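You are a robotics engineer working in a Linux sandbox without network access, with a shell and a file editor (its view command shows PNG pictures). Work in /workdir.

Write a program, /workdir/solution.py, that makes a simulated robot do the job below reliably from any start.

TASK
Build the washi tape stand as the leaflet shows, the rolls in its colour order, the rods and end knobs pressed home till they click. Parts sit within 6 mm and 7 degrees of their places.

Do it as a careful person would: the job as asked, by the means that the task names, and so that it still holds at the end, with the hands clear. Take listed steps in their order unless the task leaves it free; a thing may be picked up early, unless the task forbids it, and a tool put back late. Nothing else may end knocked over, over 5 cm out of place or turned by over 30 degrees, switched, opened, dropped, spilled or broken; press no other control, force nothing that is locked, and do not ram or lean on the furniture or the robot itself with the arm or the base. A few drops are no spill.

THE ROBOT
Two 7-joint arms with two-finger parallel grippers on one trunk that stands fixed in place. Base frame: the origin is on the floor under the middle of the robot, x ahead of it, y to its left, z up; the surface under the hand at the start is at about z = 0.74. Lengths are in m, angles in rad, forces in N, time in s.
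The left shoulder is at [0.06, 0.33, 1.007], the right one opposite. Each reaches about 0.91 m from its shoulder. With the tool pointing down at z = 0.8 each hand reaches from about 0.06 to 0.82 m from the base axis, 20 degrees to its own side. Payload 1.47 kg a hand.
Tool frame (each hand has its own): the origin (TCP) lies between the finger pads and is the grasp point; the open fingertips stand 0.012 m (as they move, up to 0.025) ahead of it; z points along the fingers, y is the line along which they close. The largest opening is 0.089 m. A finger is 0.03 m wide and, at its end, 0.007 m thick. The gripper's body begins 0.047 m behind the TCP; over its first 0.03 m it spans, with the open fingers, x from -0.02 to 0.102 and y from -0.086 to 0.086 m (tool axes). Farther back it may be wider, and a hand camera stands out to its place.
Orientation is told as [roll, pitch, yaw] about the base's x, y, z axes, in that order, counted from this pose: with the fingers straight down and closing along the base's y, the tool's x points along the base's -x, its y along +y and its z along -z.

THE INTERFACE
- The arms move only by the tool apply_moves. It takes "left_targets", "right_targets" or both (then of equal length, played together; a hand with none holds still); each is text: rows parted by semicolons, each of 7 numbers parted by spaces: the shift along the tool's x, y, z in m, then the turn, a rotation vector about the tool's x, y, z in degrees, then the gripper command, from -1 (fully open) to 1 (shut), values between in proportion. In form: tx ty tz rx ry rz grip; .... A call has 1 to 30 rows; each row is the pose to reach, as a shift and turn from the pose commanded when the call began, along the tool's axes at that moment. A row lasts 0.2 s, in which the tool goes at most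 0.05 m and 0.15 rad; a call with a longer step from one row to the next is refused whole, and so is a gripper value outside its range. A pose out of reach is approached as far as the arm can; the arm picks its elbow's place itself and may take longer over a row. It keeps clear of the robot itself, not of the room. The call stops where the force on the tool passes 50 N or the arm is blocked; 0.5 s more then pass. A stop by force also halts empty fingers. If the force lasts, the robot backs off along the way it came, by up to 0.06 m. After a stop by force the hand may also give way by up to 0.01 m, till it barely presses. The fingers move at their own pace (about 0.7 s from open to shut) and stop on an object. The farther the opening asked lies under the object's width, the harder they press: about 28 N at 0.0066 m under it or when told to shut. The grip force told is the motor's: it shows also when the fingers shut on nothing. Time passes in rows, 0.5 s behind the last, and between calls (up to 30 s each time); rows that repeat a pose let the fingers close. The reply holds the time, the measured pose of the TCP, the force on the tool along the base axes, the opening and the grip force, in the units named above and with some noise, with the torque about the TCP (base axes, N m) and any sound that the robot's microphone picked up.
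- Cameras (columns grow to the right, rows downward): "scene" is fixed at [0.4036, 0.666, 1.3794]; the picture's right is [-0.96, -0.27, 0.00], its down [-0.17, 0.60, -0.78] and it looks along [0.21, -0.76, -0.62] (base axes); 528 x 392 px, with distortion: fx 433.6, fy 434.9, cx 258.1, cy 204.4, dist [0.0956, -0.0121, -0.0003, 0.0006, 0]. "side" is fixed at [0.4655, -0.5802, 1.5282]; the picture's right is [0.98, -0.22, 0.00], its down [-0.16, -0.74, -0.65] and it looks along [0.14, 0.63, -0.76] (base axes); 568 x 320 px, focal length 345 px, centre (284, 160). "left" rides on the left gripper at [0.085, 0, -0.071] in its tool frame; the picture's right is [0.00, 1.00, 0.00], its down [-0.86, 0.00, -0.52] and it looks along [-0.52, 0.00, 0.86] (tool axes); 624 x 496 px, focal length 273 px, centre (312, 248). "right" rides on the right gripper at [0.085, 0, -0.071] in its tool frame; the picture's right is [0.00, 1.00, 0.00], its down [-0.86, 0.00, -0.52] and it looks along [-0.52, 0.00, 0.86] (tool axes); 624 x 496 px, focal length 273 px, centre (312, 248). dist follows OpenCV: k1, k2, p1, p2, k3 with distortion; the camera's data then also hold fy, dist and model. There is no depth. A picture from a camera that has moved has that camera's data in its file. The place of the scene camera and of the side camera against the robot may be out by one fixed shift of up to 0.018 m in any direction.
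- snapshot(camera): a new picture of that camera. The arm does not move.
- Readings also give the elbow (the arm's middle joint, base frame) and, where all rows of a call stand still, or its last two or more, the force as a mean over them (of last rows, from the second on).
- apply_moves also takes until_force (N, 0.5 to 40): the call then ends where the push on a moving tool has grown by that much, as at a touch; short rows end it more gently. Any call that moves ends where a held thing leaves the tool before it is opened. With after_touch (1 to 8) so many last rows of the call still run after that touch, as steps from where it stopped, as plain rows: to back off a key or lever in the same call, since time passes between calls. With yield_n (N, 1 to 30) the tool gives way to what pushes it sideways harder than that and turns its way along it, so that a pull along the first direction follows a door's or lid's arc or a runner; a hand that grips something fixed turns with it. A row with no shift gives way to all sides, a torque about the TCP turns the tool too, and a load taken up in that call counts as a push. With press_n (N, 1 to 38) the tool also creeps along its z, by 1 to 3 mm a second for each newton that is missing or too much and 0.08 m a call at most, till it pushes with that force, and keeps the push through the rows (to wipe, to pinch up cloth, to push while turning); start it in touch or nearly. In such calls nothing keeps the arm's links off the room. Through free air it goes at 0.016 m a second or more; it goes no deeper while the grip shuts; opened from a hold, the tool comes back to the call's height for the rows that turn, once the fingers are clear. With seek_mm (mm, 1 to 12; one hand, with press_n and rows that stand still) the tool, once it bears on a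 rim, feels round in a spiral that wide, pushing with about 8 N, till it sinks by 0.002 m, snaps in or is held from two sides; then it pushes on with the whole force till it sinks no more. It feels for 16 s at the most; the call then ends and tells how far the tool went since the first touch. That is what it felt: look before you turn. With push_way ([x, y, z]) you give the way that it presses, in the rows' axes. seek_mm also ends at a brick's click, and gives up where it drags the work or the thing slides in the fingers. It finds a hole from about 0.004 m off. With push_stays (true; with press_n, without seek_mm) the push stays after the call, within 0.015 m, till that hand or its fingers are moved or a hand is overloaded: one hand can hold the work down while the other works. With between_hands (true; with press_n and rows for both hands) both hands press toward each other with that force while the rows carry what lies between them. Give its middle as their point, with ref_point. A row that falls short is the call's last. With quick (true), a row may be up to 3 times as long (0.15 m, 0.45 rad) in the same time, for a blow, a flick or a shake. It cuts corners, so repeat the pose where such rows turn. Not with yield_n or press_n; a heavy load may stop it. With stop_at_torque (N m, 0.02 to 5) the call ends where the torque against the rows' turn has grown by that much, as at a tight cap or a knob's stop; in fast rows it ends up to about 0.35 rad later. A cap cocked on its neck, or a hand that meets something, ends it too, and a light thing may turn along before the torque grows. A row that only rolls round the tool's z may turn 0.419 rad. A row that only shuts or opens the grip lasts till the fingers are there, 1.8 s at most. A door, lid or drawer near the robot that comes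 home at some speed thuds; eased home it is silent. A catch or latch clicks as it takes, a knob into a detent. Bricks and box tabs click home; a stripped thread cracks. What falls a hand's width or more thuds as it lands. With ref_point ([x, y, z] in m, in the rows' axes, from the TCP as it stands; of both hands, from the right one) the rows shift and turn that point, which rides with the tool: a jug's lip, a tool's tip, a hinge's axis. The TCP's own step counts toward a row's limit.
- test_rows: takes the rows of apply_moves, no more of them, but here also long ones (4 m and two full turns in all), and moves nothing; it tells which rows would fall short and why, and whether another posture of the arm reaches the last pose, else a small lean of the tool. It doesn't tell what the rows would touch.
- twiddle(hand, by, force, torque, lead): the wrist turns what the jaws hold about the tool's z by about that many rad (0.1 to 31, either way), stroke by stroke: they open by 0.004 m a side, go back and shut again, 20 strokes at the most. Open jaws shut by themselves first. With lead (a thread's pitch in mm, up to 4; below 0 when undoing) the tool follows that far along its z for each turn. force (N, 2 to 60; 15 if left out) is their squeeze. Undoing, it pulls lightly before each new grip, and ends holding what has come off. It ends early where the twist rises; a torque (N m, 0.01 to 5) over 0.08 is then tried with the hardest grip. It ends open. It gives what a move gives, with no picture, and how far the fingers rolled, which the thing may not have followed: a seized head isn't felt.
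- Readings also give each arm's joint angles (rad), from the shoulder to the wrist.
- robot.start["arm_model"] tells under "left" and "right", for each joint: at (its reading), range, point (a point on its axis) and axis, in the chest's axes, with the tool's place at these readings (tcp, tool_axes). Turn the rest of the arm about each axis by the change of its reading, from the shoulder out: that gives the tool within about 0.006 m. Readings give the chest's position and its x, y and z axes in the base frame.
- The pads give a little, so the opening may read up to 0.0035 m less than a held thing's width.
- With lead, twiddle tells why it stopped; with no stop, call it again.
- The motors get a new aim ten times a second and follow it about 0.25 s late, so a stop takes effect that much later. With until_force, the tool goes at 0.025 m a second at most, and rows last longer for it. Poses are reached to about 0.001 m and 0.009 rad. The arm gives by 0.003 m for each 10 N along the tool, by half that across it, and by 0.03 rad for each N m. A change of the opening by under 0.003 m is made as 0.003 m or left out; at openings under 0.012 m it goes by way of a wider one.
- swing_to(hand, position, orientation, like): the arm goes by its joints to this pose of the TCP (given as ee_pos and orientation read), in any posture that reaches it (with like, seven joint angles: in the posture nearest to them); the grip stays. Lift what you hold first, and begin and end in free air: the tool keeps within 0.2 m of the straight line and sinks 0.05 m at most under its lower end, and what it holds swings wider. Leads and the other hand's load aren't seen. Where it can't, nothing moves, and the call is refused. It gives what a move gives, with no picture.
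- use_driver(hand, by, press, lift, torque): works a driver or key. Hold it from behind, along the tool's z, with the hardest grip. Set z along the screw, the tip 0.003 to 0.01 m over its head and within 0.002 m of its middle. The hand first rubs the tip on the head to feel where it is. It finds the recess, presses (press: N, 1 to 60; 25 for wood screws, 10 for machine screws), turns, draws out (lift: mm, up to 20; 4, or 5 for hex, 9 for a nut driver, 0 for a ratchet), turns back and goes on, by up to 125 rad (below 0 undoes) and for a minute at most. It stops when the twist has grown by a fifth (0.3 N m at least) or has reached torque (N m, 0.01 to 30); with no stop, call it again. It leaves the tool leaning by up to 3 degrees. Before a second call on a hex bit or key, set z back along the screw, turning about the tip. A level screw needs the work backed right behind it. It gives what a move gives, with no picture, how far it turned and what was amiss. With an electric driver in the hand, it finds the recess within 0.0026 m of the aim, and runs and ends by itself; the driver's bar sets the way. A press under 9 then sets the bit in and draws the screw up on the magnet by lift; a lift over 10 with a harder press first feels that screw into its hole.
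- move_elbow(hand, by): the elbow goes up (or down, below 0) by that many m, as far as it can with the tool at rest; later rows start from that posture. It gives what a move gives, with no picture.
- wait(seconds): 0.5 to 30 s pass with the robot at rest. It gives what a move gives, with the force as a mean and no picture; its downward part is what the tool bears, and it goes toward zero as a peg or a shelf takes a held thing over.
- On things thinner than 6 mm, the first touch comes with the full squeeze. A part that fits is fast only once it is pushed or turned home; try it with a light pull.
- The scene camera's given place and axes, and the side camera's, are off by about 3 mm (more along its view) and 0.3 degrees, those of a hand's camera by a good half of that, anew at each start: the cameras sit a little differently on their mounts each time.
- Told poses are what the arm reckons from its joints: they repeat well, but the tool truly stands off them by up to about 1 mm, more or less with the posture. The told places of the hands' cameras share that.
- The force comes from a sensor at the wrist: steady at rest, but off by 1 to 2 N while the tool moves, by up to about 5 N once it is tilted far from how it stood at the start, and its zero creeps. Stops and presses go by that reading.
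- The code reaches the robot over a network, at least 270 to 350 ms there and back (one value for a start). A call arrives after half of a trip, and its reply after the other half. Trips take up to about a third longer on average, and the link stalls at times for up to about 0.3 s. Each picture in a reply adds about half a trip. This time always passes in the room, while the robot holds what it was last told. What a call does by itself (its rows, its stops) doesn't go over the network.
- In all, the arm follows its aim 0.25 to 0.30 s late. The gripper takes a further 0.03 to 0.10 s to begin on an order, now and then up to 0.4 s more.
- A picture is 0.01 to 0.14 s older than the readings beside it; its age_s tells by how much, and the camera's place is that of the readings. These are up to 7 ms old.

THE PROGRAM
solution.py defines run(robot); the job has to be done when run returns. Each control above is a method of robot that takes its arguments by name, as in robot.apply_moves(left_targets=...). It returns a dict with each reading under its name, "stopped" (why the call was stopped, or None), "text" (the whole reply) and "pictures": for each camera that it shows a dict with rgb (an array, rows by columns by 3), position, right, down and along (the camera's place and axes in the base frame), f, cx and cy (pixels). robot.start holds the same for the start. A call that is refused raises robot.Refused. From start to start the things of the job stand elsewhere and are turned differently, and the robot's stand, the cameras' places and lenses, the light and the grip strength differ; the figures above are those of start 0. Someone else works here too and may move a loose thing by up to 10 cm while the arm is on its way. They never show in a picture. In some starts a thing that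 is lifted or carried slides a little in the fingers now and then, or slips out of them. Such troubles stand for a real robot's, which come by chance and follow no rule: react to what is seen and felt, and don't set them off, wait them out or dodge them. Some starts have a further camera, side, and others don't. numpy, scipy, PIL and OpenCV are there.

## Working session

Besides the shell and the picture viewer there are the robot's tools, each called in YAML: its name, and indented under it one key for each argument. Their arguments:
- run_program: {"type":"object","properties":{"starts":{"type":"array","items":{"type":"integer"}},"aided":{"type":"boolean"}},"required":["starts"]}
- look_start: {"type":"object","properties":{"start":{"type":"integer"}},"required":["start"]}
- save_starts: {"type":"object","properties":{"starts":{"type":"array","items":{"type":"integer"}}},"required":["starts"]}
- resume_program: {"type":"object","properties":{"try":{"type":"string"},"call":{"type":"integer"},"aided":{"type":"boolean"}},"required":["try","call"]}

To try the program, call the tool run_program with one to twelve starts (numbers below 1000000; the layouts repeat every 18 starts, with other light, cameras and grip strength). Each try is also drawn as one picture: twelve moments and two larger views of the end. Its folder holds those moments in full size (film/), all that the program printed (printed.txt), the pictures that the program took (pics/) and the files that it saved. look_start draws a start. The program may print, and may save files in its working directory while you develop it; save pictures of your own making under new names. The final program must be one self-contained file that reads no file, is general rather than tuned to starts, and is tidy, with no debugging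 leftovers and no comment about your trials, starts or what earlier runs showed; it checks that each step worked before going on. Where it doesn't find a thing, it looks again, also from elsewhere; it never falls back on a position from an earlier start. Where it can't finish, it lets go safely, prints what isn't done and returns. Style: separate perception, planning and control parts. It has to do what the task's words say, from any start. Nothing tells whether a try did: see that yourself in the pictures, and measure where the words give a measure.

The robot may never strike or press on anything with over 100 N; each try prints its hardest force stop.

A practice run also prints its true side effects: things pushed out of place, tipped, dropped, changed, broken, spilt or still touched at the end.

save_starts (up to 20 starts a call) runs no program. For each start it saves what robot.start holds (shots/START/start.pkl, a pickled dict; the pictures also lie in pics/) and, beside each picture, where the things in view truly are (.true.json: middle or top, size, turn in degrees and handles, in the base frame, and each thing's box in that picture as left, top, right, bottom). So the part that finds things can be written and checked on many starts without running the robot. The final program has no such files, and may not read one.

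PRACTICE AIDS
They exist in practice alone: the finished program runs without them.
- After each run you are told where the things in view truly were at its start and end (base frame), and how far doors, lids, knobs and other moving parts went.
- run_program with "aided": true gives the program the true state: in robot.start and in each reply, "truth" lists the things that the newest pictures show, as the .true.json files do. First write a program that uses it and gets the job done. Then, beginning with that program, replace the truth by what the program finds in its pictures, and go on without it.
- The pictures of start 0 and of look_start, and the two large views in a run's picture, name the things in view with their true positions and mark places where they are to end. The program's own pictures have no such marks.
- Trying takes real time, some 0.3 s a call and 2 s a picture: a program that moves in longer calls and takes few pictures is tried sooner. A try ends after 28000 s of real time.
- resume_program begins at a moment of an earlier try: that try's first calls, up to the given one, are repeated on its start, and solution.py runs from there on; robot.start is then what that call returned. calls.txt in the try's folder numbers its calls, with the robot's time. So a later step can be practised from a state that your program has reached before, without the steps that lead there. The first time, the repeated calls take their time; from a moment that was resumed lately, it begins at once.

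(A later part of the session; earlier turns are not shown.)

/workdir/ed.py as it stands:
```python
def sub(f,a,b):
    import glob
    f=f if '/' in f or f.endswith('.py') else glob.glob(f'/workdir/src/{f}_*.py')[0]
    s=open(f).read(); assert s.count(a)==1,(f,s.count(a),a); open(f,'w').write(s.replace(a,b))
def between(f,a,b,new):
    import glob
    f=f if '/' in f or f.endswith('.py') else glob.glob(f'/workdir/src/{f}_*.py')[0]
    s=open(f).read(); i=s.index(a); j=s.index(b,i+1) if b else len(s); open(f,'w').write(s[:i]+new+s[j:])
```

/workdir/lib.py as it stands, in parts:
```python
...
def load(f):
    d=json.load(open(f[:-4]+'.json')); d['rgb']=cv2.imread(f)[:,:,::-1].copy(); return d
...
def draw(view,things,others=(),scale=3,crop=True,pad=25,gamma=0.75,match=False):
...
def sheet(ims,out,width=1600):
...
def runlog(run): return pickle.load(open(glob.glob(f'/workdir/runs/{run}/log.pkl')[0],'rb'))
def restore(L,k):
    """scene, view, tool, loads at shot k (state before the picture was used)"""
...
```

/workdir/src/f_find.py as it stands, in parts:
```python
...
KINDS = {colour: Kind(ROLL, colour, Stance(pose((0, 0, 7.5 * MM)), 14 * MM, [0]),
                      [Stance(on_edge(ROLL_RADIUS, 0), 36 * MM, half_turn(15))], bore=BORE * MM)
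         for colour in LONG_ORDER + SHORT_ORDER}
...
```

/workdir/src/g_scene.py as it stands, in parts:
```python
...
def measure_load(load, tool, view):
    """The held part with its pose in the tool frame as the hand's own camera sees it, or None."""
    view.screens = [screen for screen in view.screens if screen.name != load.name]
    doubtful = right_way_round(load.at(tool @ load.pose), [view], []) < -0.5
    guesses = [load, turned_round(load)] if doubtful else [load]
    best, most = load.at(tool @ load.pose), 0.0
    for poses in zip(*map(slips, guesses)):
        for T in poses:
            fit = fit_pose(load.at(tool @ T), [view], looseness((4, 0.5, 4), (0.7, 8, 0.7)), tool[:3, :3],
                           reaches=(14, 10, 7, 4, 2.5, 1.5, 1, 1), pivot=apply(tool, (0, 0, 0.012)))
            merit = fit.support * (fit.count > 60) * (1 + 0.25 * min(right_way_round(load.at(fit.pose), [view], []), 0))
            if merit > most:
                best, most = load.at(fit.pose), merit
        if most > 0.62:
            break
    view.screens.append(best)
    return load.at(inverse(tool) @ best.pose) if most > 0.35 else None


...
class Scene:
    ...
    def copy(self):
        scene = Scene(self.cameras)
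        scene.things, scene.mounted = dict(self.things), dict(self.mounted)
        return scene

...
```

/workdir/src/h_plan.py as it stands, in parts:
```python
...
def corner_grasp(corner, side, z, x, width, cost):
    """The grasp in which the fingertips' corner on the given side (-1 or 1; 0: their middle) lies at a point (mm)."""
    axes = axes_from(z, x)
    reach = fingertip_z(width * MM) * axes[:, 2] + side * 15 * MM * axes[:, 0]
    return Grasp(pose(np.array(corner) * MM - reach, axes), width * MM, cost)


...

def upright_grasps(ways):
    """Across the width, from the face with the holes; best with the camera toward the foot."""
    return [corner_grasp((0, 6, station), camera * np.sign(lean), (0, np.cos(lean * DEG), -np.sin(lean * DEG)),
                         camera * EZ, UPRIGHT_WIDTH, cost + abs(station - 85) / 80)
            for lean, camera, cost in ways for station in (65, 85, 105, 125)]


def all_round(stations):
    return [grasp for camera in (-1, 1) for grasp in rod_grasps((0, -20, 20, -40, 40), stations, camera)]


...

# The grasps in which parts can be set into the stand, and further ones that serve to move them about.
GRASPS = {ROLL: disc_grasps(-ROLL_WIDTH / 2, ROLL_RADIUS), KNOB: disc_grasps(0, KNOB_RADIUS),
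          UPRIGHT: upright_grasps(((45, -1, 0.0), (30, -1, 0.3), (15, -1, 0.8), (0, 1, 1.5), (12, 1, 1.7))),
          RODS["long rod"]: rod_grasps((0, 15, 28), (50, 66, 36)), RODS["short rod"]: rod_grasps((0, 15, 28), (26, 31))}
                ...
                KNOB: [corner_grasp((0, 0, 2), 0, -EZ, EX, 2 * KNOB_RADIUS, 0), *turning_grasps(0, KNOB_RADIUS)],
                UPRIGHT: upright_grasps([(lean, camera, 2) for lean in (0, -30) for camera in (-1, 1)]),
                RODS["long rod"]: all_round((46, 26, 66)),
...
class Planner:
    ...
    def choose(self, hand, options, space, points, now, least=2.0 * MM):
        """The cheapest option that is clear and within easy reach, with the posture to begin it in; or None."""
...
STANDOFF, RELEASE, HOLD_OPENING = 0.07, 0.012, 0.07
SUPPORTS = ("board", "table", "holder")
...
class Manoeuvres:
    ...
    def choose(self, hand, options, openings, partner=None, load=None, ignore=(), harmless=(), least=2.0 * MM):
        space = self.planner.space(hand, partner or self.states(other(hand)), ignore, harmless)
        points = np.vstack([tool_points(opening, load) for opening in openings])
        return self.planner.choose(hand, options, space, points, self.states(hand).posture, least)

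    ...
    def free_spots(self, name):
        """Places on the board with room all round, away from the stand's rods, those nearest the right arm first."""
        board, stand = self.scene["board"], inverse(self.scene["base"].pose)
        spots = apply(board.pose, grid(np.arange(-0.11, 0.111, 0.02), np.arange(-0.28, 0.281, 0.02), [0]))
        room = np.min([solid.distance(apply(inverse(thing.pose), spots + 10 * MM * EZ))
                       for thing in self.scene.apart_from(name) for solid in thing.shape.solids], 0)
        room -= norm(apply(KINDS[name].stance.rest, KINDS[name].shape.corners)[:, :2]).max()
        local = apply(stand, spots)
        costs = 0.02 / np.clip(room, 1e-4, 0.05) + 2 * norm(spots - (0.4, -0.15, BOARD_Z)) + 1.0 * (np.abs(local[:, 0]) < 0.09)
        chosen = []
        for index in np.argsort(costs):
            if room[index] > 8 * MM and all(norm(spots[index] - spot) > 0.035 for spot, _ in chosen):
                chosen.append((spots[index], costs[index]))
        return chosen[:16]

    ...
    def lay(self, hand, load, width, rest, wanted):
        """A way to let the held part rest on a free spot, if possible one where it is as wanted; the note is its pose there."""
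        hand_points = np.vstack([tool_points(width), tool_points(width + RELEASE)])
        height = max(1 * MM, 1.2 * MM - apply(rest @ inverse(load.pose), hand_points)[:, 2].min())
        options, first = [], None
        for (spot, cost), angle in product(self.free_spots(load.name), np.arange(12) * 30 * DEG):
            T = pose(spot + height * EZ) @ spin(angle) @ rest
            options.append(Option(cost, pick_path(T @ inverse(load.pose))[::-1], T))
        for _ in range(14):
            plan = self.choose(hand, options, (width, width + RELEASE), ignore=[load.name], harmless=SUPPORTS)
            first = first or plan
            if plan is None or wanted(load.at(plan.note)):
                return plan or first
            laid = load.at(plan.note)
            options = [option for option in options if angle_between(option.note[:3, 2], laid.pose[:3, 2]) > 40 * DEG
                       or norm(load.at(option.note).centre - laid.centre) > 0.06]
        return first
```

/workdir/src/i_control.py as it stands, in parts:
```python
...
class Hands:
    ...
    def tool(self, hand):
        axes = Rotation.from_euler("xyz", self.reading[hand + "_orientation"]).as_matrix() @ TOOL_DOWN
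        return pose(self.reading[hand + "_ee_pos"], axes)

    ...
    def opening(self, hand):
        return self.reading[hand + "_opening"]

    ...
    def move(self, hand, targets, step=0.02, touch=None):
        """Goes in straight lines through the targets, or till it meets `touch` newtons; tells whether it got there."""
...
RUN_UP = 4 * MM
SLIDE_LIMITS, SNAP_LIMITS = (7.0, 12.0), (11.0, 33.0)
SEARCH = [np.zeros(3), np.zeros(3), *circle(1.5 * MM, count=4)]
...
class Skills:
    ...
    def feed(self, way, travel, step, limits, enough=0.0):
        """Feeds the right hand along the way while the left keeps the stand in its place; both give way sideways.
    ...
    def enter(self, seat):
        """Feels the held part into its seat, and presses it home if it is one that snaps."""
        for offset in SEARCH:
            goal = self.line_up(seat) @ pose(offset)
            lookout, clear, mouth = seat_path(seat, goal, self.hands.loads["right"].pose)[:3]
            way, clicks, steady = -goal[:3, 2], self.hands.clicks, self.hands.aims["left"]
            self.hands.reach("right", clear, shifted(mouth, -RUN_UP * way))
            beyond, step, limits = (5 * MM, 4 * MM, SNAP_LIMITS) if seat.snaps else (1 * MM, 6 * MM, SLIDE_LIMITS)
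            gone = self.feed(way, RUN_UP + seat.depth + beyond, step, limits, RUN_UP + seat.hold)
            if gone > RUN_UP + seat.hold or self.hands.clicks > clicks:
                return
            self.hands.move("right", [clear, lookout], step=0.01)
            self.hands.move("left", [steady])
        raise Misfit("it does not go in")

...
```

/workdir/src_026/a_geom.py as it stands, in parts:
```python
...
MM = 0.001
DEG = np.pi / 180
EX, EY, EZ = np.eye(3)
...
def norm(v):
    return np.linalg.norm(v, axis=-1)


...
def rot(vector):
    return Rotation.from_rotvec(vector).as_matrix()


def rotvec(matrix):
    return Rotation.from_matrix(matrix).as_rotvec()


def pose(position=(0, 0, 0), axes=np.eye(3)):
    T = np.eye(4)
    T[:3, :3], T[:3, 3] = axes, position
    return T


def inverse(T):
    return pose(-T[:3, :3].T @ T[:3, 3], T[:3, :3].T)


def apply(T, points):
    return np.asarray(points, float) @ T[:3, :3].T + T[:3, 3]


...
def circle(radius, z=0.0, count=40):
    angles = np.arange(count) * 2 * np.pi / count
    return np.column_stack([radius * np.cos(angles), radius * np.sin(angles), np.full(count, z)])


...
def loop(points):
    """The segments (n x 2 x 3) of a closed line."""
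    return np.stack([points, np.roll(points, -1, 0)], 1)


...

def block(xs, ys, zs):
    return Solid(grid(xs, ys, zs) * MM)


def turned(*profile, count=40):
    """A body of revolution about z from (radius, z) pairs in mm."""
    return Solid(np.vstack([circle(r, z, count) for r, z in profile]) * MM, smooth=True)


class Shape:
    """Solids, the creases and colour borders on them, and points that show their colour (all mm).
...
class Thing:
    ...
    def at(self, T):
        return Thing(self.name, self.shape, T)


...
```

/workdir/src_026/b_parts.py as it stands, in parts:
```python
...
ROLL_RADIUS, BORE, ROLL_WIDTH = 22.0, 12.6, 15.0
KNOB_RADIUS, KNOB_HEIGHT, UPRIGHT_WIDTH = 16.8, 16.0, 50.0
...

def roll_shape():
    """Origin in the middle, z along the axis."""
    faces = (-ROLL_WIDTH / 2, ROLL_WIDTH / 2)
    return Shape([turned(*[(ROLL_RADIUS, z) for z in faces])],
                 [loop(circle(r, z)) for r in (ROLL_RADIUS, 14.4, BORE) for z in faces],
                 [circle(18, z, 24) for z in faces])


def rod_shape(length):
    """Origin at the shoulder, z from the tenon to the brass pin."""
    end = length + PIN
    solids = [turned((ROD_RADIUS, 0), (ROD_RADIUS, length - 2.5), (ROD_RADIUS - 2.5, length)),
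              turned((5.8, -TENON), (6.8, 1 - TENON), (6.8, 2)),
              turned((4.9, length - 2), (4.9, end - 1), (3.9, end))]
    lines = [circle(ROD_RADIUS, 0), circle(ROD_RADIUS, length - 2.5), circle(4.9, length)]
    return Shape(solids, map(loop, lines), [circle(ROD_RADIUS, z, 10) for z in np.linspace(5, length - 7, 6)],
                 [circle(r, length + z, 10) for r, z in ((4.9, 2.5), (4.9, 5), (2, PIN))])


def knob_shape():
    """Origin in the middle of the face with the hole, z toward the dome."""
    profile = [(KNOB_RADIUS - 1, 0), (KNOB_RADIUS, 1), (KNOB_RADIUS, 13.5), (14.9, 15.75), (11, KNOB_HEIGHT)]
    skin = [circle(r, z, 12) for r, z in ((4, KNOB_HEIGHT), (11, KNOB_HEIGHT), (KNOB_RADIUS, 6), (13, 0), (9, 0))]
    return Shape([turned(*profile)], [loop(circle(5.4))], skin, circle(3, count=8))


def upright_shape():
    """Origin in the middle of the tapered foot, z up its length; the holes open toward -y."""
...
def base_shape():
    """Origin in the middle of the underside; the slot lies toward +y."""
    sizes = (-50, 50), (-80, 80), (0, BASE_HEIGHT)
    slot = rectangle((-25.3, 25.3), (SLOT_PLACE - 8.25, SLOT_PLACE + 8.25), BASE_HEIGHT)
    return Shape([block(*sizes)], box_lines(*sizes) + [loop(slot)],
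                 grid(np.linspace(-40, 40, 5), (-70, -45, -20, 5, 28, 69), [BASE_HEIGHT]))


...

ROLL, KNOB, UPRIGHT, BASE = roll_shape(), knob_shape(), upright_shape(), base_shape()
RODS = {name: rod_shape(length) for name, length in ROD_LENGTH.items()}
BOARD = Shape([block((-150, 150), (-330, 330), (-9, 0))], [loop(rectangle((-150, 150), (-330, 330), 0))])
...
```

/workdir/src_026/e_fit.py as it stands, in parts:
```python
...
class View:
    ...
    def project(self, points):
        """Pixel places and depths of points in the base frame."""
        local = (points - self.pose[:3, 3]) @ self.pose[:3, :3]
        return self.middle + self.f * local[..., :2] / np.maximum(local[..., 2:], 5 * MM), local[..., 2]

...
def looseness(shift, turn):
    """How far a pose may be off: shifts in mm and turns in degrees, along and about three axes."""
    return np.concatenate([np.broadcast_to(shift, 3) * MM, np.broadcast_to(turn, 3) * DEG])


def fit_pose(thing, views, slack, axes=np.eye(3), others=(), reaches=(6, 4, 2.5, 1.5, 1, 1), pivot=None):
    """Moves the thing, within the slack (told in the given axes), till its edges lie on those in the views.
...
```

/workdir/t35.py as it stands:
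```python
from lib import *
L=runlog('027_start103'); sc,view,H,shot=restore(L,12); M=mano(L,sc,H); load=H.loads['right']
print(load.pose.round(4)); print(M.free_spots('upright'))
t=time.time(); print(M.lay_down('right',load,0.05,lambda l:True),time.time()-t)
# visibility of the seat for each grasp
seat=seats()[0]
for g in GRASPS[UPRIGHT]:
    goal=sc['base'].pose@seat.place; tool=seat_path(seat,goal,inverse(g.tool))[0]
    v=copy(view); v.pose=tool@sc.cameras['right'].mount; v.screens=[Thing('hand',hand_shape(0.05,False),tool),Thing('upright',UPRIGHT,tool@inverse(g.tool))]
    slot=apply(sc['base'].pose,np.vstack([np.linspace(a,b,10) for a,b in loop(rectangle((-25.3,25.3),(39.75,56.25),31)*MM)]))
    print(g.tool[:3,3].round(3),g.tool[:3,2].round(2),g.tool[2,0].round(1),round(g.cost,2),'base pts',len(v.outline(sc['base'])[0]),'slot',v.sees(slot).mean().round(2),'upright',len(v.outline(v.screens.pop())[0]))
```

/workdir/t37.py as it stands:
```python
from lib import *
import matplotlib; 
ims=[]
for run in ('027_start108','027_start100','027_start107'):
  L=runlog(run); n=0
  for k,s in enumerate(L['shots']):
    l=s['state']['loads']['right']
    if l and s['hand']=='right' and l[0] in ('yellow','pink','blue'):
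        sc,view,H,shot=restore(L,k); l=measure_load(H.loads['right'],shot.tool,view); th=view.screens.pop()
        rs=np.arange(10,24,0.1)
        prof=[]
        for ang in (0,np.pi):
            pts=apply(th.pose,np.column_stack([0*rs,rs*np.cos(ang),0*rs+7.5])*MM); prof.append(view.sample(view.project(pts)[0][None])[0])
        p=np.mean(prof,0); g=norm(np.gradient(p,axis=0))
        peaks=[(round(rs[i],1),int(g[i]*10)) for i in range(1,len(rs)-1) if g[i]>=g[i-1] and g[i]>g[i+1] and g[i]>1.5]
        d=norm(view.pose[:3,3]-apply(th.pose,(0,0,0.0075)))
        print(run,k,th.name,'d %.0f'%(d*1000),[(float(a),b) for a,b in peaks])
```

```bash
cd /workdir; export OMP_NUM_THREADS=1; sed -i '/import matplotlib/d' t37.py; python3 t37.py
```

```text
027_start108 46 yellow d 128 [(11.1, 84), (11.7, 152), (12.6, 24), (13.5, 20), (13.8, 34), (14.2, 49)]
027_start108 58 blue d 129 [(11.1, 65), (11.6, 152), (12.1, 50), (12.7, 24), (14.1, 28), (22.0, 20)]
027_start108 65 pink d 128 [(11.1, 74), (11.5, 39), (12.7, 29), (14.0, 66), (21.3, 17)]
027_start100 27 yellow d 126 [(11.3, 142), (11.6, 125), (12.6, 27), (13.5, 15), (14.2, 46), (14.7, 20), (21.2, 24), (21.5, 25)]
027_start100 28 yellow d 126 [(11.3, 139), (12.6, 24), (13.3, 18), (14.2, 44), (15.1, 20)]
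027_start100 34 blue d 126 [(10.8, 30), (11.3, 116), (12.7, 29), (13.8, 35), (14.1, 34)]
027_start100 41 pink d 126 [(11.4, 70), (11.8, 44), (13.0, 15), (13.2, 16), (14.1, 46), (14.5, 39), (21.0, 23), (21.4, 23)]
027_start107 33 yellow d 125 [(11.2, 87), (11.5, 97), (11.7, 95), (12.6, 15), (13.4, 19), (14.4, 28), (14.8, 15), (21.9, 15)]
027_start107 39 blue d 126 [(11.4, 92), (11.8, 100), (12.3, 21), (12.7, 31), (13.6, 33), (13.9, 33), (14.1, 33), (14.4, 23)]
027_start107 48 pink d 124 [(10.6, 42), (11.0, 67), (11.2, 66), (11.6, 47), (12.5, 22), (13.2, 16), (14.1, 58), (14.7, 30), (21.1, 23), (21.4, 22), (21.7, 22)]
```

```bash
cd /workdir; export OMP_NUM_THREADS=1; cat > e4.py <<'E'
from ed import *
sub('a','''def block(xs, ys, zs):''','''class Ring(Solid):
    """A cylinder about z with a bore that can be seen through."""

    def __init__(self, radius, bore, faces):
        super().__init__(np.vstack([circle(radius, z) for z in faces]) * MM, smooth=True)
        self.bore, self.faces = bore * MM, np.array(faces)[:, None] * MM

    def hides(self, eye, points, grow):
        rays = points - eye
        shares = np.clip((self.faces - eye[2]) / np.where(rays[:, 2] == 0, 1e-12, rays[:, 2]), 0, 1)
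        through = (norm(eye[:2] + shares[..., None] * rays[:, :2]) < self.bore - grow).all(0)
        return super().hides(eye, points, grow) & ~through


def block(xs, ys, zs):''')
sub('b','''    return Shape([turned(*[(ROLL_RADIUS, z) for z in faces])],
                 [loop(circle(r, z)) for r in (ROLL_RADIUS, 14.4, BORE) for z in faces],''','''    return Shape([Ring(ROLL_RADIUS, BORE, faces)], [loop(circle(r, z)) for r in (ROLL_RADIUS, 14.1, BORE) for z in faces],''')
E
python3 e4.py; cat > t38.py <<'E'
from lib import *
import os
for run in sorted(glob.glob('/workdir/runs/027_*'))[:int(sys.argv[1])]:
  L=runlog(os.path.basename(run)); out=[]; last=None
  for k,s in enumerate(L['shots']):
    l=s['state']['loads']['right']
    if l and s['hand']=='right' and KINDS[l[0]].shape is ROLL and last!=l[0]:
        sc,view,H,shot=restore(L,k); l0=H.loads['right']; l=measure_load(l0,shot.tool,view); th=view.screens.pop()
        f=fit_pose(th,[view],looseness(0.001,0.001),reaches=(1,))
        t=rotvec(l.pose[:3,:3]@l0.pose[:3,:3].T)[1]/DEG; d=(l.centre-l0.centre)*1000
        out.append('%s %.1f(%.1f,%.1f)%.2f'%(l.name[:2],t,d[0],d[2],f.support))
    last=l and l[0]
  print(os.path.basename(run)[4:],' | '.join(out))
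E
python3 t38.py 12
```

```text
Traceback (most recent call last):
  File "/workdir/t38.py", line 12, in <module>
    last=l and l[0]
               ~^^^
TypeError: 'Thing' object is not subscriptable
```

```bash
cd /workdir; export OMP_NUM_THREADS=1; sed -i "s/    last=l and l\[0\]/    last=(s['state']['loads']['right'] or [None])[0]/" t38.py; python3 t38.py 12
```

```text
start100 re -5.0(0.7,-0.8)0.78 | ye -2.5(-1.1,2.0)0.71 | gr 0.6(-0.5,0.9)0.71 | bl 1.8(-0.2,2.0)0.71 | pi 1.2(-0.1,0.4)0.72 | te 0.8(-0.8,1.8)0.75 | bl 1.3(-1.1,0.9)0.75
start101 re -0.2(-0.9,0.5)0.83 | ye -1.6(0.5,-0.0)0.75 | gr -1.2(-0.2,0.7)0.80 | bl 0.0(-0.4,1.1)0.79 | pi -0.7(-0.1,-0.0)0.77 | te -0.9(-0.2,0.5)0.81 | bl -1.4(-0.0,-0.5)0.79
start102 re -0.7(0.1,0.3)0.83 | ye 0.3(-0.7,0.9)0.76 | gr 0.6(0.4,0.8)0.80 | bl -1.0(-0.4,0.6)0.81 | pi 0.1(0.5,0.5)0.76 | te -2.4(0.9,-1.6)0.83 | bl -1.5(0.1,0.0)0.79
start103 
start104 re -0.4(0.1,0.9)0.79 | ye -2.8(-0.2,0.7)0.74 | gr 0.7(0.2,1.8)0.78 | bl 0.6(0.5,1.1)0.76 | pi -0.6(0.2,0.2)0.74 | te -1.9(0.1,0.7)0.81 | bl -1.9(-0.2,0.4)0.77
start105 re 0.1(-0.3,0.7)0.85 | ye -0.4(-0.3,0.5)0.77 | gr -0.2(-0.8,0.9)0.84 | pi -0.2(0.3,0.4)0.81 | te -1.2(-0.4,0.4)0.84 | bl 0.9(-0.5,0.8)0.79
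start106 re 1.2(-0.6,1.5)0.68 | ye -3.1(-1.6,1.4)0.66 | gr -1.8(-0.9,1.3)0.64 | bl -1.6(-1.3,1.6)0.64 | pu 1.5(0.1,-0.4)0.88 | pi 1.3(-0.2,0.0)0.68 | te -4.6(0.0,-0.2)0.73 | bl 2.2(-1.1,1.5)0.75
start107 re -0.6(0.2,-0.6)0.72 | ye -2.8(-0.9,1.1)0.64 | gr -1.2(-0.4,1.2)0.66 | bl 2.5(-0.6,0.9)0.70 | pi 1.1(1.2,-1.2)0.68 | te 1.4(0.1,1.8)0.71 | bl 1.9(-0.4,2.2)0.76
start108 re 0.8(-0.4,0.8)0.75 | ye -2.2(-0.7,1.0)0.73 | gr 0.9(0.8,0.4)0.82 | bl -0.9(-0.8,0.6)0.73 | pi 0.5(-0.1,0.7)0.75 | te -1.1(-0.1,0.6)0.81 | bl -1.3(-0.6,0.2)0.79
start109 re -0.1(0.5,-0.0)0.75 | ye -1.8(-1.4,0.9)0.72 | gr 1.8(-0.3,2.0)0.73 | bl 1.3(-1.0,1.6)0.75 | pi 0.7(-0.7,0.7)0.74 | te 1.2(-1.1,1.8)0.77 | bl 1.0(-1.2,1.8)0.78
start110 re 0.0(-0.5,0.4)0.75 | ye -2.1(-1.2,0.5)0.73 | gr -4.9(0.2,-1.8)0.77 | bl 0.3(-0.3,1.1)0.74 | pi 0.2(0.4,-0.6)0.72 | te 0.7(0.1,0.7)0.75 | bl 1.1(0.1,-0.3)0.78
start111 re -0.1(0.3,0.7)0.82 | ye -8.6(0.7,-1.5)0.80 | gr -1.7(-0.6,0.8)0.83 | bl -1.2(-0.6,0.7)0.82 | pi -0.5(0.3,0.9)0.79 | te -1.5(0.2,0.5)0.82 | bl -1.6(0.4,1.0)0.80
```

```bash
cd /workdir; export OMP_NUM_THREADS=1; cat > t39.py <<'E'
from lib import *
ims=[]
for run,name in (('111','yellow'),('110','green'),('100','red'),('106','teal'),('108','orange')):
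    L=runlog('027_start'+run)
    ks=[k for k,s in enumerate(L['shots']) if s['hand']=='right' and (s['state']['loads']['right'] or [0])[0]==name]
    k=ks[0]
    sc,view,H,shot=restore(L,k); l0=H.loads['right']
    l=measure_load(l0,shot.tool,view); th=view.screens.pop()
    nominal=inverse(GRASPS[l.shape][0].tool)
    out=[]
    for t in range(-12,13,3):
        c=apply(nominal,l.shape.centre); T=pose(l.centre)@pose(axes=rot(t*DEG*EY))@pose(-c)@nominal
        f=fit_pose(l.at(shot.tool@T),[view],looseness((4,0.5,4),(0.7,0.01,0.7)),shot.tool[:3,:3],reaches=(7,4,2.5,1.5,1,1))
        out.append('%d:%.2f'%(t,f.support))
    print(run,name,ks,H.opening('right'),(rotvec(l.pose[:3,:3]@l0.pose[:3,:3].T)[1]/DEG).round(1),*out)
    p=view.project(th.centre)[0]; S=3.3
    for things in ([],[th]):
        im=draw(view,things,scale=S,crop=False,gamma=0.55); x,y=(p*S).astype(int); im=im[y-190:y+190,x-190:x+190].copy(); ims.append(im)
sheet(ims[::2]+ims[1::2],'v/a.png',1900)
E
python3 t39.py
```

```text
111 yellow [30] 0.0445 -8.6 -12:0.74 -9:0.79 -6:0.79 -3:0.74 0:0.73 3:0.72 6:0.73 9:0.74 12:0.68
110 green [37] 0.0433 -4.9 -12:0.70 -9:0.74 -6:0.77 -3:0.74 0:0.73 3:0.74 6:0.74 9:0.72 12:0.63
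100 red [20] 0.0445 -5.0 -12:0.73 -9:0.76 -6:0.79 -3:0.76 0:0.73 3:0.72 6:0.73 9:0.74 12:0.65
106 teal [48] 0.0444 -4.6 -12:0.68 -9:0.69 -6:0.72 -3:0.74 0:0.75 3:0.73 6:0.74 9:0.74 12:0.71
108 orange [30, 31, 32, 33, 35, 36, 43] 0.0431 0.7 -12:0.69 -9:0.67 -6:0.67 -3:0.73 0:0.75 3:0.72 6:0.72 9:0.73 12:0.73
```

View /workdir/v/a.png

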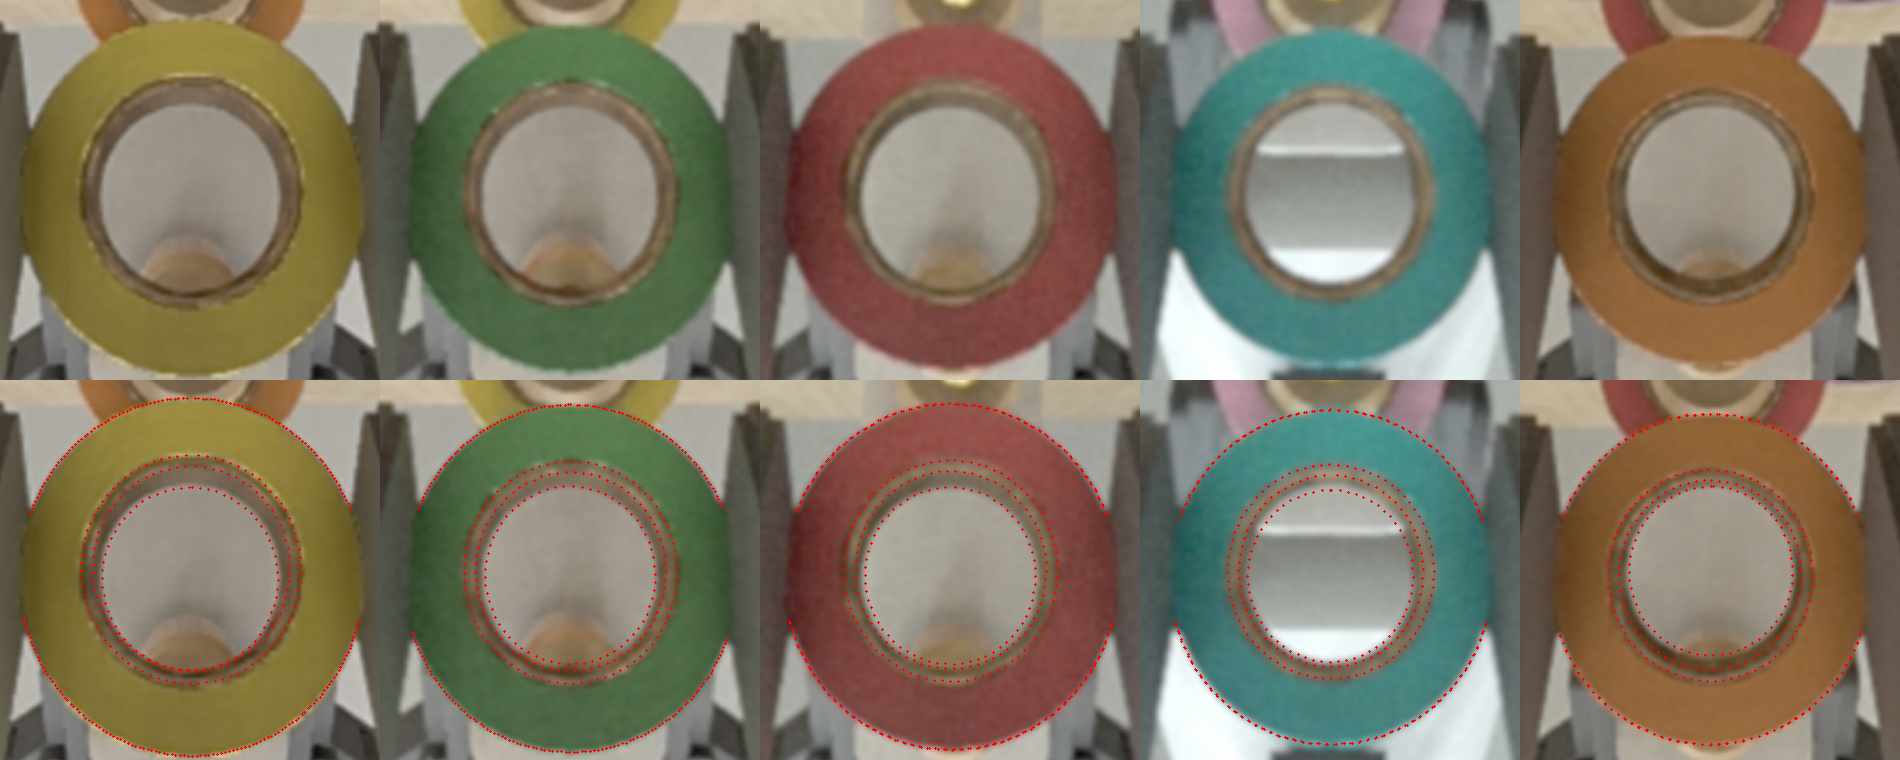

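```bash
cd /workdir; export OMP_NUM_THREADS=1; cat > t40.py <<'E'
from lib import *
import os
F=(-7.5,7.5)
def mk(extra,R=22.0,B=12.6): return Shape([Ring(R,B,F)],[loop(circle(R,z)) for z in F]+[loop(circle(B,-7.5))]+extra,ROLL.skin/MM)
V={'all':ROLL,'far':mk([]),'far+core':mk([loop(circle(14.1,7.5))]),'far12.7':mk([],22.0,12.75)}
res={v:[] for v in V}; tags=[]
for run in sorted(glob.glob('/workdir/runs/027_*')):
  L=runlog(os.path.basename(run)); last=None
  for k,s in enumerate(L['shots']):
    l=s['state']['loads']['right']
    if l and s['hand']=='right' and KINDS[l[0]].shape is ROLL and norm(l[1]-inverse(GRASPS[ROLL][0].tool)).max()<1e-6:
        sc,view,H,shot=restore(L,k); l0=H.loads['right']; view.screens=[x for x in view.screens if x.name!=l0.name]; tool=shot.tool
        tags.append(run[-3:]+l0.name)
        for v,sh in V.items():
            f=fit_pose(Thing('r',sh,tool@l0.pose),[view],looseness((4,0.5,4),(0.7,8,0.7)),tool[:3,:3],reaches=(14,10,7,4,2.5,1.5,1,1),pivot=apply(tool,(0,0,0.012)))
            T=inverse(tool)@f.pose; d=(inverse(l0.pose)@T)[:3,3]*1000
            res[v].append((rotvec(T[:3,:3]@l0.pose[:3,:3].T)[1]/DEG,*d,f.support))
for v in V:
    a=np.array(res[v]); m=np.median(a,0); print(v,len(a),'median',m.round(2),'mad',(1.48*np.median(abs(a-m),0)).round(2),[(t,float(x[0].round(1))) for t,x in zip(tags,a) if abs(x[0]-m[0])>2.5])
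E
python3 t40.py
```

```text
all 98 median [-0.55  0.28 -0.01 -0.71  0.76] mad [1.55 0.38 0.05 0.68 0.05] [('100red', -5.0), ('106yellow', -3.1), ('106teal', -4.6), ('106black', 2.2), ('107blue', 2.5), ('110green', -4.9), ('111yellow', -8.6)]
far 98 median [-2.01  0.24 -0.02 -0.93  0.84] mad [0.7  0.37 0.05 0.74 0.04] [('100red', -7.7), ('106teal', -4.7), ('110green', -5.3), ('111yellow', -9.1)]
far+core 98 median [-1.48  0.23 -0.02 -0.93  0.81] mad [1.1  0.37 0.05 0.69 0.04] [('100red', -4.9), ('100black', 1.1), ('106red', 1.1), ('107teal', 1.3), ('110green', -4.9), ('111yellow', -8.7)]
far12.7 98 median [-1.13  0.29 -0.01 -0.91  0.88] mad [0.61 0.38 0.05 0.74 0.03] [('100red', -6.5), ('106teal', -3.9), ('110green', -6.4), ('111yellow', -7.9)]
```

```bash
cd /workdir; export OMP_NUM_THREADS=1; sed -i "s/^V=.*/V={f'{R} {B}':mk([],R,B) for R in (21.9,22.0) for B in (12.8,12.95,13.1)}/" t40.py; python3 t40.py
```

```text
21.9 12.8 98 median [-0.93  0.31 -0.01 -0.43  0.89] mad [0.51 0.38 0.05 0.71 0.03] [('100red', -6.5), ('110green', -6.5), ('111yellow', -7.8)]
21.9 12.95 98 median [-0.55  0.34 -0.02 -0.48  0.88] mad [0.71 0.39 0.04 0.75 0.02] [('100red', -6.5), ('100green', 2.0), ('110green', -6.4), ('111yellow', -7.4)]
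21.9 13.1 98 median [ 0.56  0.41 -0.02 -0.33  0.84] mad [0.79 0.39 0.05 0.7  0.02] [('100red', -5.3), ('106teal', -2.2), ('110green', -5.4), ('111yellow', -6.2)]
22.0 12.8 98 median [-1.02  0.3  -0.01 -0.93  0.89] mad [0.52 0.37 0.05 0.72 0.03] [('100red', -6.5), ('106teal', -3.5), ('110green', -6.5), ('111yellow', -7.8)]
22.0 12.95 98 median [-0.73  0.29 -0.01 -1.06  0.89] mad [0.59 0.38 0.05 0.72 0.03] [('100red', -6.6), ('110green', -6.6), ('111yellow', -7.7)]
22.0 13.1 98 median [ 0.19  0.36 -0.02 -0.94  0.85] mad [0.93 0.4  0.05 0.73 0.02] [('100red', -5.8), ('100green', 2.7), ('106teal', -2.4), ('110green', -5.9), ('111yellow', -6.6)]
```

```bash
cd /workdir; for s in 102 105 108 110; do echo "=== $s"; grep -B7 -A12 "did not close\|met something" runs/027_start$s/log.txt | grep -v "swing\|regroup\|MOUNT\|^fetch" | cut -c1-150 | sed 's/  */ /g'; done
```

```text
=== 102
 shot 47 right
 -> find purple True [0.87 0.87] [414.4 233.5 756.5] moved[0.5 0.0 -0.0]
 349 678s apply R[408.9 232.2 778.1] e[0.2 0.2 0.2] o58.0 F[-0.1 0.3 -1.1] 
 350 679s apply R[408.4 232.4 777.8] e[-0.3 0.4 -0.1] o0.0 F[0.0 0.2 -1.1] 
 351 680s apply R[408.4 232.4 777.9] e[-0.3 0.4 -0.0] o58.5 F[0.3 0.1 -1.1] 
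 352 682s apply R[360.0 219.0 827.1] e[-0.9 -0.3 -0.3] o58.5 F[0.0 0.5 -0.9] 
!! Setback('the fingers did not close on it')
take right purple
 353 684s apply R[360.1 219.5 827.1] e[-0.8 0.2 -0.3] o58.5 F[-0.1 0.0 -1.0] 
 shot 48 right
 -> find purple True [0.00 0.88 0.88] [388.3 146.3 756.5] moved[-26.2 -87.2 0.0]
 -> take right purple False cost 3.2 open 58 cpu0.8
take right purple
 357 690s apply R[360.6 217.3 827.0] e[-0.8 -0.2 -0.4] o58.5 F[0.1 0.1 -0.8] 
=== 105
 shot 14 left
 -> find short rod True [0.84] [569.4 454.1 761.0] moved[-0.6 -0.5 0.0]
 97 218s apply L[567.6 454.0 776.2] e[0.5 -0.3 0.3] o38.4 F[-0.5 0.1 0.7] 
 98 219s apply L[567.5 454.0 776.1] e[0.4 -0.3 0.2] o0.0 F[-0.5 0.1 0.8] 
 99 221s apply L[567.5 454.0 776.1] e[0.4 -0.3 0.2] o38.0 F[-0.4 0.1 0.8] 
 100 223s apply L[566.5 453.9 845.6] e[-0.6 -0.4 -0.3] o38.0 F[-0.6 -0.1 0.2] 
!! Setback('the fingers did not close on it')
relay short rod
take left short rod
 102 242s apply L[300.3 560.0 1080.3] e[0.3 0.0 0.3] o38.0 F[-0.3 0.2 0.5] 
 shot 15 left
 -> find short rod True [0.85] [516.2 453.6 761.0] moved[-53.2 -0.5 -0.0]
 -> take left short rod False cost 1.2 open 38 cpu0.8
=== 108
 shot 18 right
 -> find short rod True [1.09] [565.8 -88.0 761.8] moved[0.1 -1.8 -0.0]
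 125 296s apply R[566.2 -95.7 779.4] e[0.3 0.5 -0.3] o38.7 F[0.5 0.1 -0.8] 
 126 298s apply R[566.2 -96.0 779.5] e[0.3 0.2 -0.2] o0.0 F[0.6 -0.1 -0.7] 
 127 299s apply R[566.2 -96.0 779.5] e[0.3 0.2 -0.2] o38.1 F[0.6 0.2 -0.8] 
 128 301s apply R[565.5 -114.9 847.4] e[-0.5 -0.6 0.1] o38.1 F[0.9 0.0 -1.1] 
!! Setback('the fingers did not close on it')
take right short rod
 129 304s apply R[565.7 -114.4 847.3] e[-0.3 -0.1 -0.0] o38.1 F[0.9 0.1 -0.9] 
 shot 19 right
 -> find short rod True [0.00 0.95] [646.6 -115.3 761.0] moved[80.8 -27.2 -0.8]
 -> take right short rod False cost 3.4 open 38 cpu0.8
take right short rod
 133 310s apply R[565.7 -114.4 847.3] e[-0.3 -0.1 -0.0] o38.1 F[0.7 -0.1 -0.9] 
=== 110
take left short rod
 93 199s apply L[299.8 560.0 1080.1] e[-0.2 0.0 0.1] o38.4 F[0.0 -0.1 -0.2] 
 shot 14 left
 -> find short rod True [0.99] [657.0 369.1 756.4] moved[-3.4 -1.6 1.0]
 97 207s apply L[655.2 374.1 779.7] e[0.0 0.0 0.0] o38.4 F[0.1 -0.5 0.6] stopped in row 14 (left hand): TOUCH 
 98 209s apply L[642.3 389.0 841.8] e[-0.8 1.0 -0.3] o38.4 F[0.2 -0.3 -0.9] 
!! Setback('the fingers met something on their way down')
relay short rod
take left short rod
 100 226s apply L[300.0 559.9 1080.4] e[0.0 -0.1 0.4] o38.4 F[0.2 -0.1 -0.3] 
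 shot 15 left
 -> find short rod True [1.08] [656.8 368.9 756.4] moved[-0.2 -0.2 -0.0]
 104 236s apply L[647.9 366.0 777.6] e[0.2 -0.3 -0.1] o38.4 F[0.2 -0.1 -0.3] 
 105 237s apply L[647.9 365.9 777.3] e[0.2 -0.4 -0.4] o23.9 F[0.0 -0.1 0.0] 
--
 shot 25 right
 -> find orange True [0.83] [480.5 235.2 756.5] moved[0.7 -0.4 0.0]
 201 421s apply R[474.9 234.8 778.6] e[0.3 -0.5 0.7] o58.4 F[0.4 0.1 -1.1] 
 202 422s apply R[474.5 235.0 777.8] e[-0.1 -0.3 -0.1] o0.0 F[0.3 0.1 -1.4] 
 203 424s apply R[474.5 235.2 778.0] e[-0.1 -0.1 0.1] o58.0 F[0.6 -0.1 -1.2] 
 204 426s apply R[425.1 235.4 826.9] e[-0.0 -0.1 -0.5] o58.0 F[0.9 0.0 -1.4] 
!! Setback('the fingers did not close on it')
take right orange
 205 428s apply R[425.2 235.6 827.1] e[0.1 0.1 -0.3] o58.0 F[0.7 0.0 -1.3] 
 shot 26 right
 -> find orange True [0.00 0.94] [449.9 159.3 756.5] moved[-30.7 -76.0 -0.0]
 -> take right orange False cost 3.3 open 58 cpu0.4
take right orange
 209 434s apply R[425.0 234.8 827.1] e[-0.1 -0.2 -0.3] o58.0 F[0.6 0.0 -1.3] 
```

```bash
cd /workdir; export OMP_NUM_THREADS=1; cat > e5.py <<'E'
from ed import *
between('b','def roll_shape():','def rod_shape','''def roll_shape(bore, rims):
    """Origin in the middle, z along the axis. The rims are further circles that show, as (radius, side)."""
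    circles = [circle(radius, side * ROLL_WIDTH / 2) for radius, side in ((ROLL_RADIUS, -1), (ROLL_RADIUS, 1), *rims)]
    faces = (-ROLL_WIDTH / 2, ROLL_WIDTH / 2)
    return Shape([Ring(ROLL_RADIUS, bore, faces)], map(loop, circles), [circle(18, z, 24) for z in faces])


''')
sub('b','''ROLL, KNOB, UPRIGHT, BASE = roll_shape(), knob_shape(), upright_shape(), base_shape()
''','''KNOB, UPRIGHT, BASE = knob_shape(), upright_shape(), base_shape()
ROLL = roll_shape(BORE, product((14.1, BORE), (-1, 1)))
# A held roll's face is in shade. Its tilt shows by the far rim of the bore, which looks wider against the light.
HELD_ROLL = roll_shape(12.9, [(12.9, -1)])
''')
sub('g','''            fit = fit_pose(load.at(tool @ T), [view], looseness''','''            fit = fit_pose(Thing(load.name, shape, tool @ T), [view], looseness''')
sub('g','''    best, most = load.at(tool @ load.pose), 0.0
''','''    shape, best, most = HELD_ROLL if load.shape is ROLL else load.shape, load.at(tool @ load.pose), 0.0
''')
between('h','def upright_grasps(ways):','def all_round','''def upright_grasps(ways):
    """Across the width, from the face with the holes. Each way is (lean, side of the camera, highest place, cost)."""
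    return [corner_grasp((0, 6, station), camera * np.sign(lean), (0, np.cos(lean * DEG), -np.sin(lean * DEG)),
                         camera * EZ, UPRIGHT_WIDTH, cost + abs(station - 85) / 80)
            for lean, camera, highest, cost in ways for station in range(65, highest + 1, 20)]


''')
sub('h','# The grasps in which parts can be set into the stand, and further','# The grasps in which parts can be set into the stand with the seat in sight, and further')
sub('h','upright_grasps(((45, -1, 0.0), (30, -1, 0.3), (15, -1, 0.8), (0, 1, 1.5), (12, 1, 1.7)))','upright_grasps(((45, -1, 125, 0), (30, -1, 105, 0.3), (15, -1, 85, 0.8), (0, 1, 65, 1.5), (12, 1, 125, 1.7)))')
sub('h','upright_grasps([(lean, camera, 2) for lean in (0, -30) for camera in (-1, 1)])','upright_grasps([(lean, camera, 125, 2) for lean in (15, 0, -30) for camera in (-1, 1)])')
sub('h','''        room -= norm(apply(KINDS[name].stance.rest, KINDS[name].shape.corners)[:, :2]).max()
        local = apply(stand, spots)
        costs = 0.02 / np.clip(room, 1e-4, 0.05) + 2''','''        narrow, wide = np.sort(np.ptp(apply(KINDS[name].stance.rest, KINDS[name].shape.corners)[:, :2], axis=0)) / 2
        room, local = np.minimum(room, wide + 0.05) - narrow, apply(stand, spots)
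        costs = 0.02 / np.maximum(room, 1e-4) + 2''')
sub('h','''plan = self.choose(hand, options, (width, width + RELEASE), ignore=[load.name], harmless=SUPPORTS)''','''plan = self.choose(hand, options, (width, width + RELEASE), None, load, [load.name], SUPPORTS)''')
sub('i','''                return
            self.hands.move("right", [clear, lookout], step=0.01)
''','''                return
            if self.feed(-way, gone, 6 * MM, PULL_LIMITS) < gone - RUN_UP:
                return
            self.hands.move("right", [clear, lookout], step=0.01)
''')
sub('i','''        """Feels the held part into its seat, and presses it home if it is one that snaps."""''','''        """Feels the held part into its seat, and presses it home if it is one that snaps.

        A part that sticks fast half way is left there, as pulling it out would drag the stand along.
        """''')
sub('i','SLIDE_LIMITS, SNAP_LIMITS = (7.0, 12.0), (11.0, 33.0)','SLIDE_LIMITS, SNAP_LIMITS, PULL_LIMITS = (7.0, 12.0), (11.0, 33.0), (5.0, 5.0)')
E
python3 e5.py; python3 t38.py 3; python3 t35.py | head -12 | cut -c1-600;  grep -n "measure_stand\|MOUNT\|!!" runs/027_start110/log.txt | cut -c1-100 | awk '/MOUNT/{m=$3$4} /measure_stand/{gsub(/d\[/,"",$5); if (($6>2.5)||($6<-2.5)) print m,$0}'
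```

```text
start100 re -6.5(0.8,-1.0)0.78 | ye -1.5(-1.1,2.1)0.71 | gr 1.6(-0.5,0.9)0.70 | bl -0.3(-0.3,2.0)0.71 | pi -0.9(-1.0,1.5)0.70 | te -0.9(-0.9,1.8)0.74 | bl -0.9(-1.2,0.9)0.73
start101 re -0.6(-1.1,0.7)0.83 | ye -1.7(0.4,0.1)0.74 | gr -0.3(-0.3,0.9)0.80 | bl 0.1(-0.5,1.3)0.78 | pi -0.4(-0.7,0.6)0.74 | te -0.0(-0.3,0.7)0.81 | bl -1.1(-0.1,-0.3)0.78
start102 re -0.9(0.0,0.4)0.83 | ye -1.5(-0.8,1.0)0.75 | gr -0.6(0.2,1.0)0.80 | bl -0.4(-0.4,0.7)0.81 | pi -0.2(0.2,1.0)0.73 | te -2.3(0.8,-1.4)0.82 | bl -0.6(0.1,0.2)0.79
[[ 0.0009 -0.2624 -0.965   0.1067]
 [-1.     -0.0007 -0.0007  0.    ]
 [-0.0005  0.965  -0.2624  0.0505]
 [ 0.      0.      0.      1.    ]]
[(array([ 0.3288, -0.1188,  0.7489]), np.float64(0.5082665006362818)), (array([ 0.4089, -0.099 ,  0.7489]), np.float64(0.656903706964292)), (array([ 0.3689, -0.0989,  0.7489]), np.float64(0.6803443136037883)), (array([ 0.3288, -0.1588,  0.7489]), np.float64(0.7208972264497338)), (array([ 0.3289, -0.0788,  0.7489]), np.float64(0.7370686187099438)), (array([0.3492, 0.0611, 0.7488]), np.float64(0.9358458500091291)), (array([0.3892, 0.0811, 0.7488]), np.float64(1.024973350858356)), (array([0.3893, 0.1211, 0.7488]), np.float64(1.1055345126866505)), (array([0.3694, 0.1611, 0.7488]), np.float64(1.117
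Option(cost=np.float64(2.090306415979504), poses=[array([[ 0.0009, -1.    , -0.0005,  0.3288],
       [-0.965 , -0.0007, -0.2624, -0.0797],
       [ 0.2624,  0.0007, -0.965 ,  0.8386],
       [ 0.    ,  0.    ,  0.    ,  1.    ]]), array([[ 0.0009, -1.    , -0.0005,  0.3288],
       [-0.965 , -0.0007, -0.2624, -0.0797],
       [ 0.2624,  0.0007, -0.965 ,  0.7986],
       [ 0.    ,  0.    ,  0.    ,  1.    ]]), array([[ 0.0009, -1.    , -0.0005,  0.3288],
orangeafter 325: -> measure_stand base -0.0 3.3 -0.7] t[0.0 0.0 -0.5] s0.52 n260 cpu0.1
yellowafter 360: -> measure_stand base 0.2 -4.4 -0.1] t[0.0 0.0 0.0] s0.71 n270 cpu0.1
pinkafter 534: -> measure_stand base -1.1 -7.0 0.1] t[0.0 0.0 -0.1] s0.74 n320 cpu0.1
```

```bash
cd /workdir; sed -n '/MOUNT orange after call 205/,/MOUNT green/p' runs/027_start110/log.txt | sed -n '/^hold/,$p' | grep -v swing | cut -c1-200 | sed 's/  */ /g' | head -60; echo ......; sed -n '/MOUNT pink/,/MOUNT teal/p' runs/027_start110/log.txt | grep -v swing | cut -c1-200 | sed 's/  */ /g'; grep -h "feed gone" runs/027_*/log.txt | awk '{print $6, $4}' | sort -n | awk '{a[$1]=a[$1]" "$2} END{for(k in a) print k":",a[k]}'
```

```text
......
== MOUNT pink after call 346
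fetch pink 0.125
take right pink
 347 686s apply R[549.4 -20.1 864.6] e[-0.4 0.1 -0.7] o56.4 F[1.9 -0.7 0.2] 
 shot 46 right
 -> find pink True [0.82] [581.1 -71.2 756.5] moved[-0.1 -0.3 0.0]
 352 697s apply R[581.4 -76.7 777.8] e[0.2 0.5 -0.1] o56.4 F[1.8 -1.3 0.1] 
 353 699s apply R[581.4 -76.8 778.0] e[0.2 0.4 0.1] o43.5 F[1.7 -1.5 0.3] 
 354 702s apply R[580.9 -77.1 837.3] e[-0.3 0.1 -0.6] o43.5 F[1.8 -1.2 -0.2] 
 -> take right pink True cost 2.8 open 58 cpu0.2
hold 0.125
enter pink
 shot 47 right
 -> load pink tries 1 best 0.84 d[0.6 0.0 0.2] t[-0.0 8.4 -0.0]
 -> measure_stand base d[0.4 -2.1 -0.2] t[-0.0 0.0 -0.1] s0.78 n271 cpu0.1
 -> measure_seat pink short rod d[-0.7 0.3 1.7] t[0.0 0.0 -0.0] s0.35 n109 cpu0.3
 359 712s apply R[549.4 40.6 920.4] e[-0.4 0.4 0.3] o43.5 F[2.4 -1.2 -0.1] 
 shot 48 right
 -> load pink tries 1 best 0.81 d[0.1 0.1 0.0] t[0.0 0.6 -0.0]
 -> measure_stand base d[-0.5 -0.3 -0.1] t[0.0 0.0 0.0] s0.82 n250 cpu0.1
 -> measure_seat pink short rod d[-1.4 0.0 1.4] t[0.0 -0.0 0.0] s0.40 n122 cpu0.3
 362 715s apply R[549.4 54.1 882.9] e[0.1 -0.1 -0.9] o43.5 F[2.6 -1.1 0.0] 
 363 716s apply L[548.3 153.3 886.6] e[0.1 -0.0 -0.2] o50.0 F[0.2 -0.2 -0.2] R[549.5 59.4 883.4] e[0.3 -0.8 -0.4] o43.5 F[2.3 -2.2 0.1] 
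 364 718s apply L[548.7 153.5 886.6] e[0.5 0.3 -0.2] o50.0 F[0.4 0.4 -0.1] R[549.0 66.1 882.7] e[-0.2 -0.1 -1.1] o43.5 F[2.2 -2.4 -1.7] 
 365 719s apply L[548.6 153.6 886.5] e[0.4 0.6 -0.3] o50.0 F[0.2 1.0 0.0] R[549.1 71.5 882.9] e[0.0 -0.7 -0.5] o43.5 F[2.2 -3.8 -0.7] 
 366 720s apply L[549.0 155.7 886.7] e[0.8 3.1 -0.1] o50.0 F[1.1 4.2 -0.1] R[550.0 74.4 883.7] e[1.0 -3.8 0.3] o43.5 F[0.1 -8.9 0.7] 
 367 721s apply L[549.4 155.4 886.8] e[1.1 5.3 0.0] o50.0 F[-0.3 7.1 -0.1] R[550.4 74.8 883.7] e[2.0 -5.9 0.1] o43.5 F[0.5 -10.5 0.4] 
 368 722s apply L[549.5 155.2 886.8] e[1.2 7.3 0.0] o50.0 F[-0.6 9.6 -0.2] R[550.4 75.6 883.7] e[2.6 -7.6 0.0] o43.5 F[0.6 -12.9 0.8] 
 369 723s apply L[548.3 150.1 887.0] e[0.1 4.2 0.2] o50.0 F[0.1 1.5 -0.2] R[548.4 83.9 883.8] e[1.1 -1.8 -0.1] o43.3 F[3.8 -2.8 -0.6] 
 -> feed gone 32.9 of 29.0 aside [-1.8 -0.0 0.1] calls 7
release right
 370 724s apply R[547.4 85.9 883.8] e[0.1 0.2 -0.1] o55.6 F[2.4 -1.4 0.4] 
 371 726s apply R[546.6 29.1 925.2] e[-0.7 0.1 0.2] o55.6 F[2.3 -1.4 0.4] 
 shot 49 right
 -> measure_stand base d[-1.1 -7.0 0.1] t[0.0 0.0 -0.1] s0.74 n320 cpu0.1
 -> shows_mounted pink True cpu0.1
== MOUNT teal after call 373
21.0:  13.9 13.9 14.2 14.5 14.9 14.9 15.1 15.1 15.3 15.5 15.5 15.6 15.7 15.7 15.9 15.9 15.9 16.1 16.5 16.6 16.9 17.9 3.4 4.1 4.5 4.6 4.6 4.9 5.2 5.3
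29.0:  15.3 15.7 21.6 25.6 27.7 27.8 27.9 27.9 28.0 28.2 28.3 28.3 28.4 28.4 28.5 28.5 28.7 28.8 28.8 28.9 28.9 29.0 29.0 29.0 29.0 29.1 29.1 29.1 29.1 29.2 29.2 29.2 29.2 29.3 29.3 29.3 29.3 29.3 29.4 29.4 29.4 29.4 29.4 29.4 29.5 29.5 29.5 29.5 29.5 29.6 29.6 29.6 29.6 29.7 29.7 29.7 29.7 29.8 29.8 29.8 29.8 29.8 29.8 29.8 29.8 29.9 29.9 29.9 29.9 29.9 29.9 3.7 30.0 30.0 30.0 30.0 30.1 30.1 30.1 30.2 30.3 30.5 30.9 31.2 31.2 31.6 32.0 32.3 32.7 32.9 34.3 4.0 7.3
17.0:  12.5 12.6 13.3 13.4 13.5 13.6 14.1 15.0 15.2 15.4 15.6 15.6 15.8 15.8 15.9 15.9 16.4 16.5 16.5 16.8 16.9 18.3 9.9
21.5:  16.9 21.0 21.0 21.4 21.4 21.4 21.5 21.5 21.5 21.6 21.7 21.9 21.9 22.0 22.0 22.0 22.1 22.1 22.1 22.2 22.3 22.5 22.5
```

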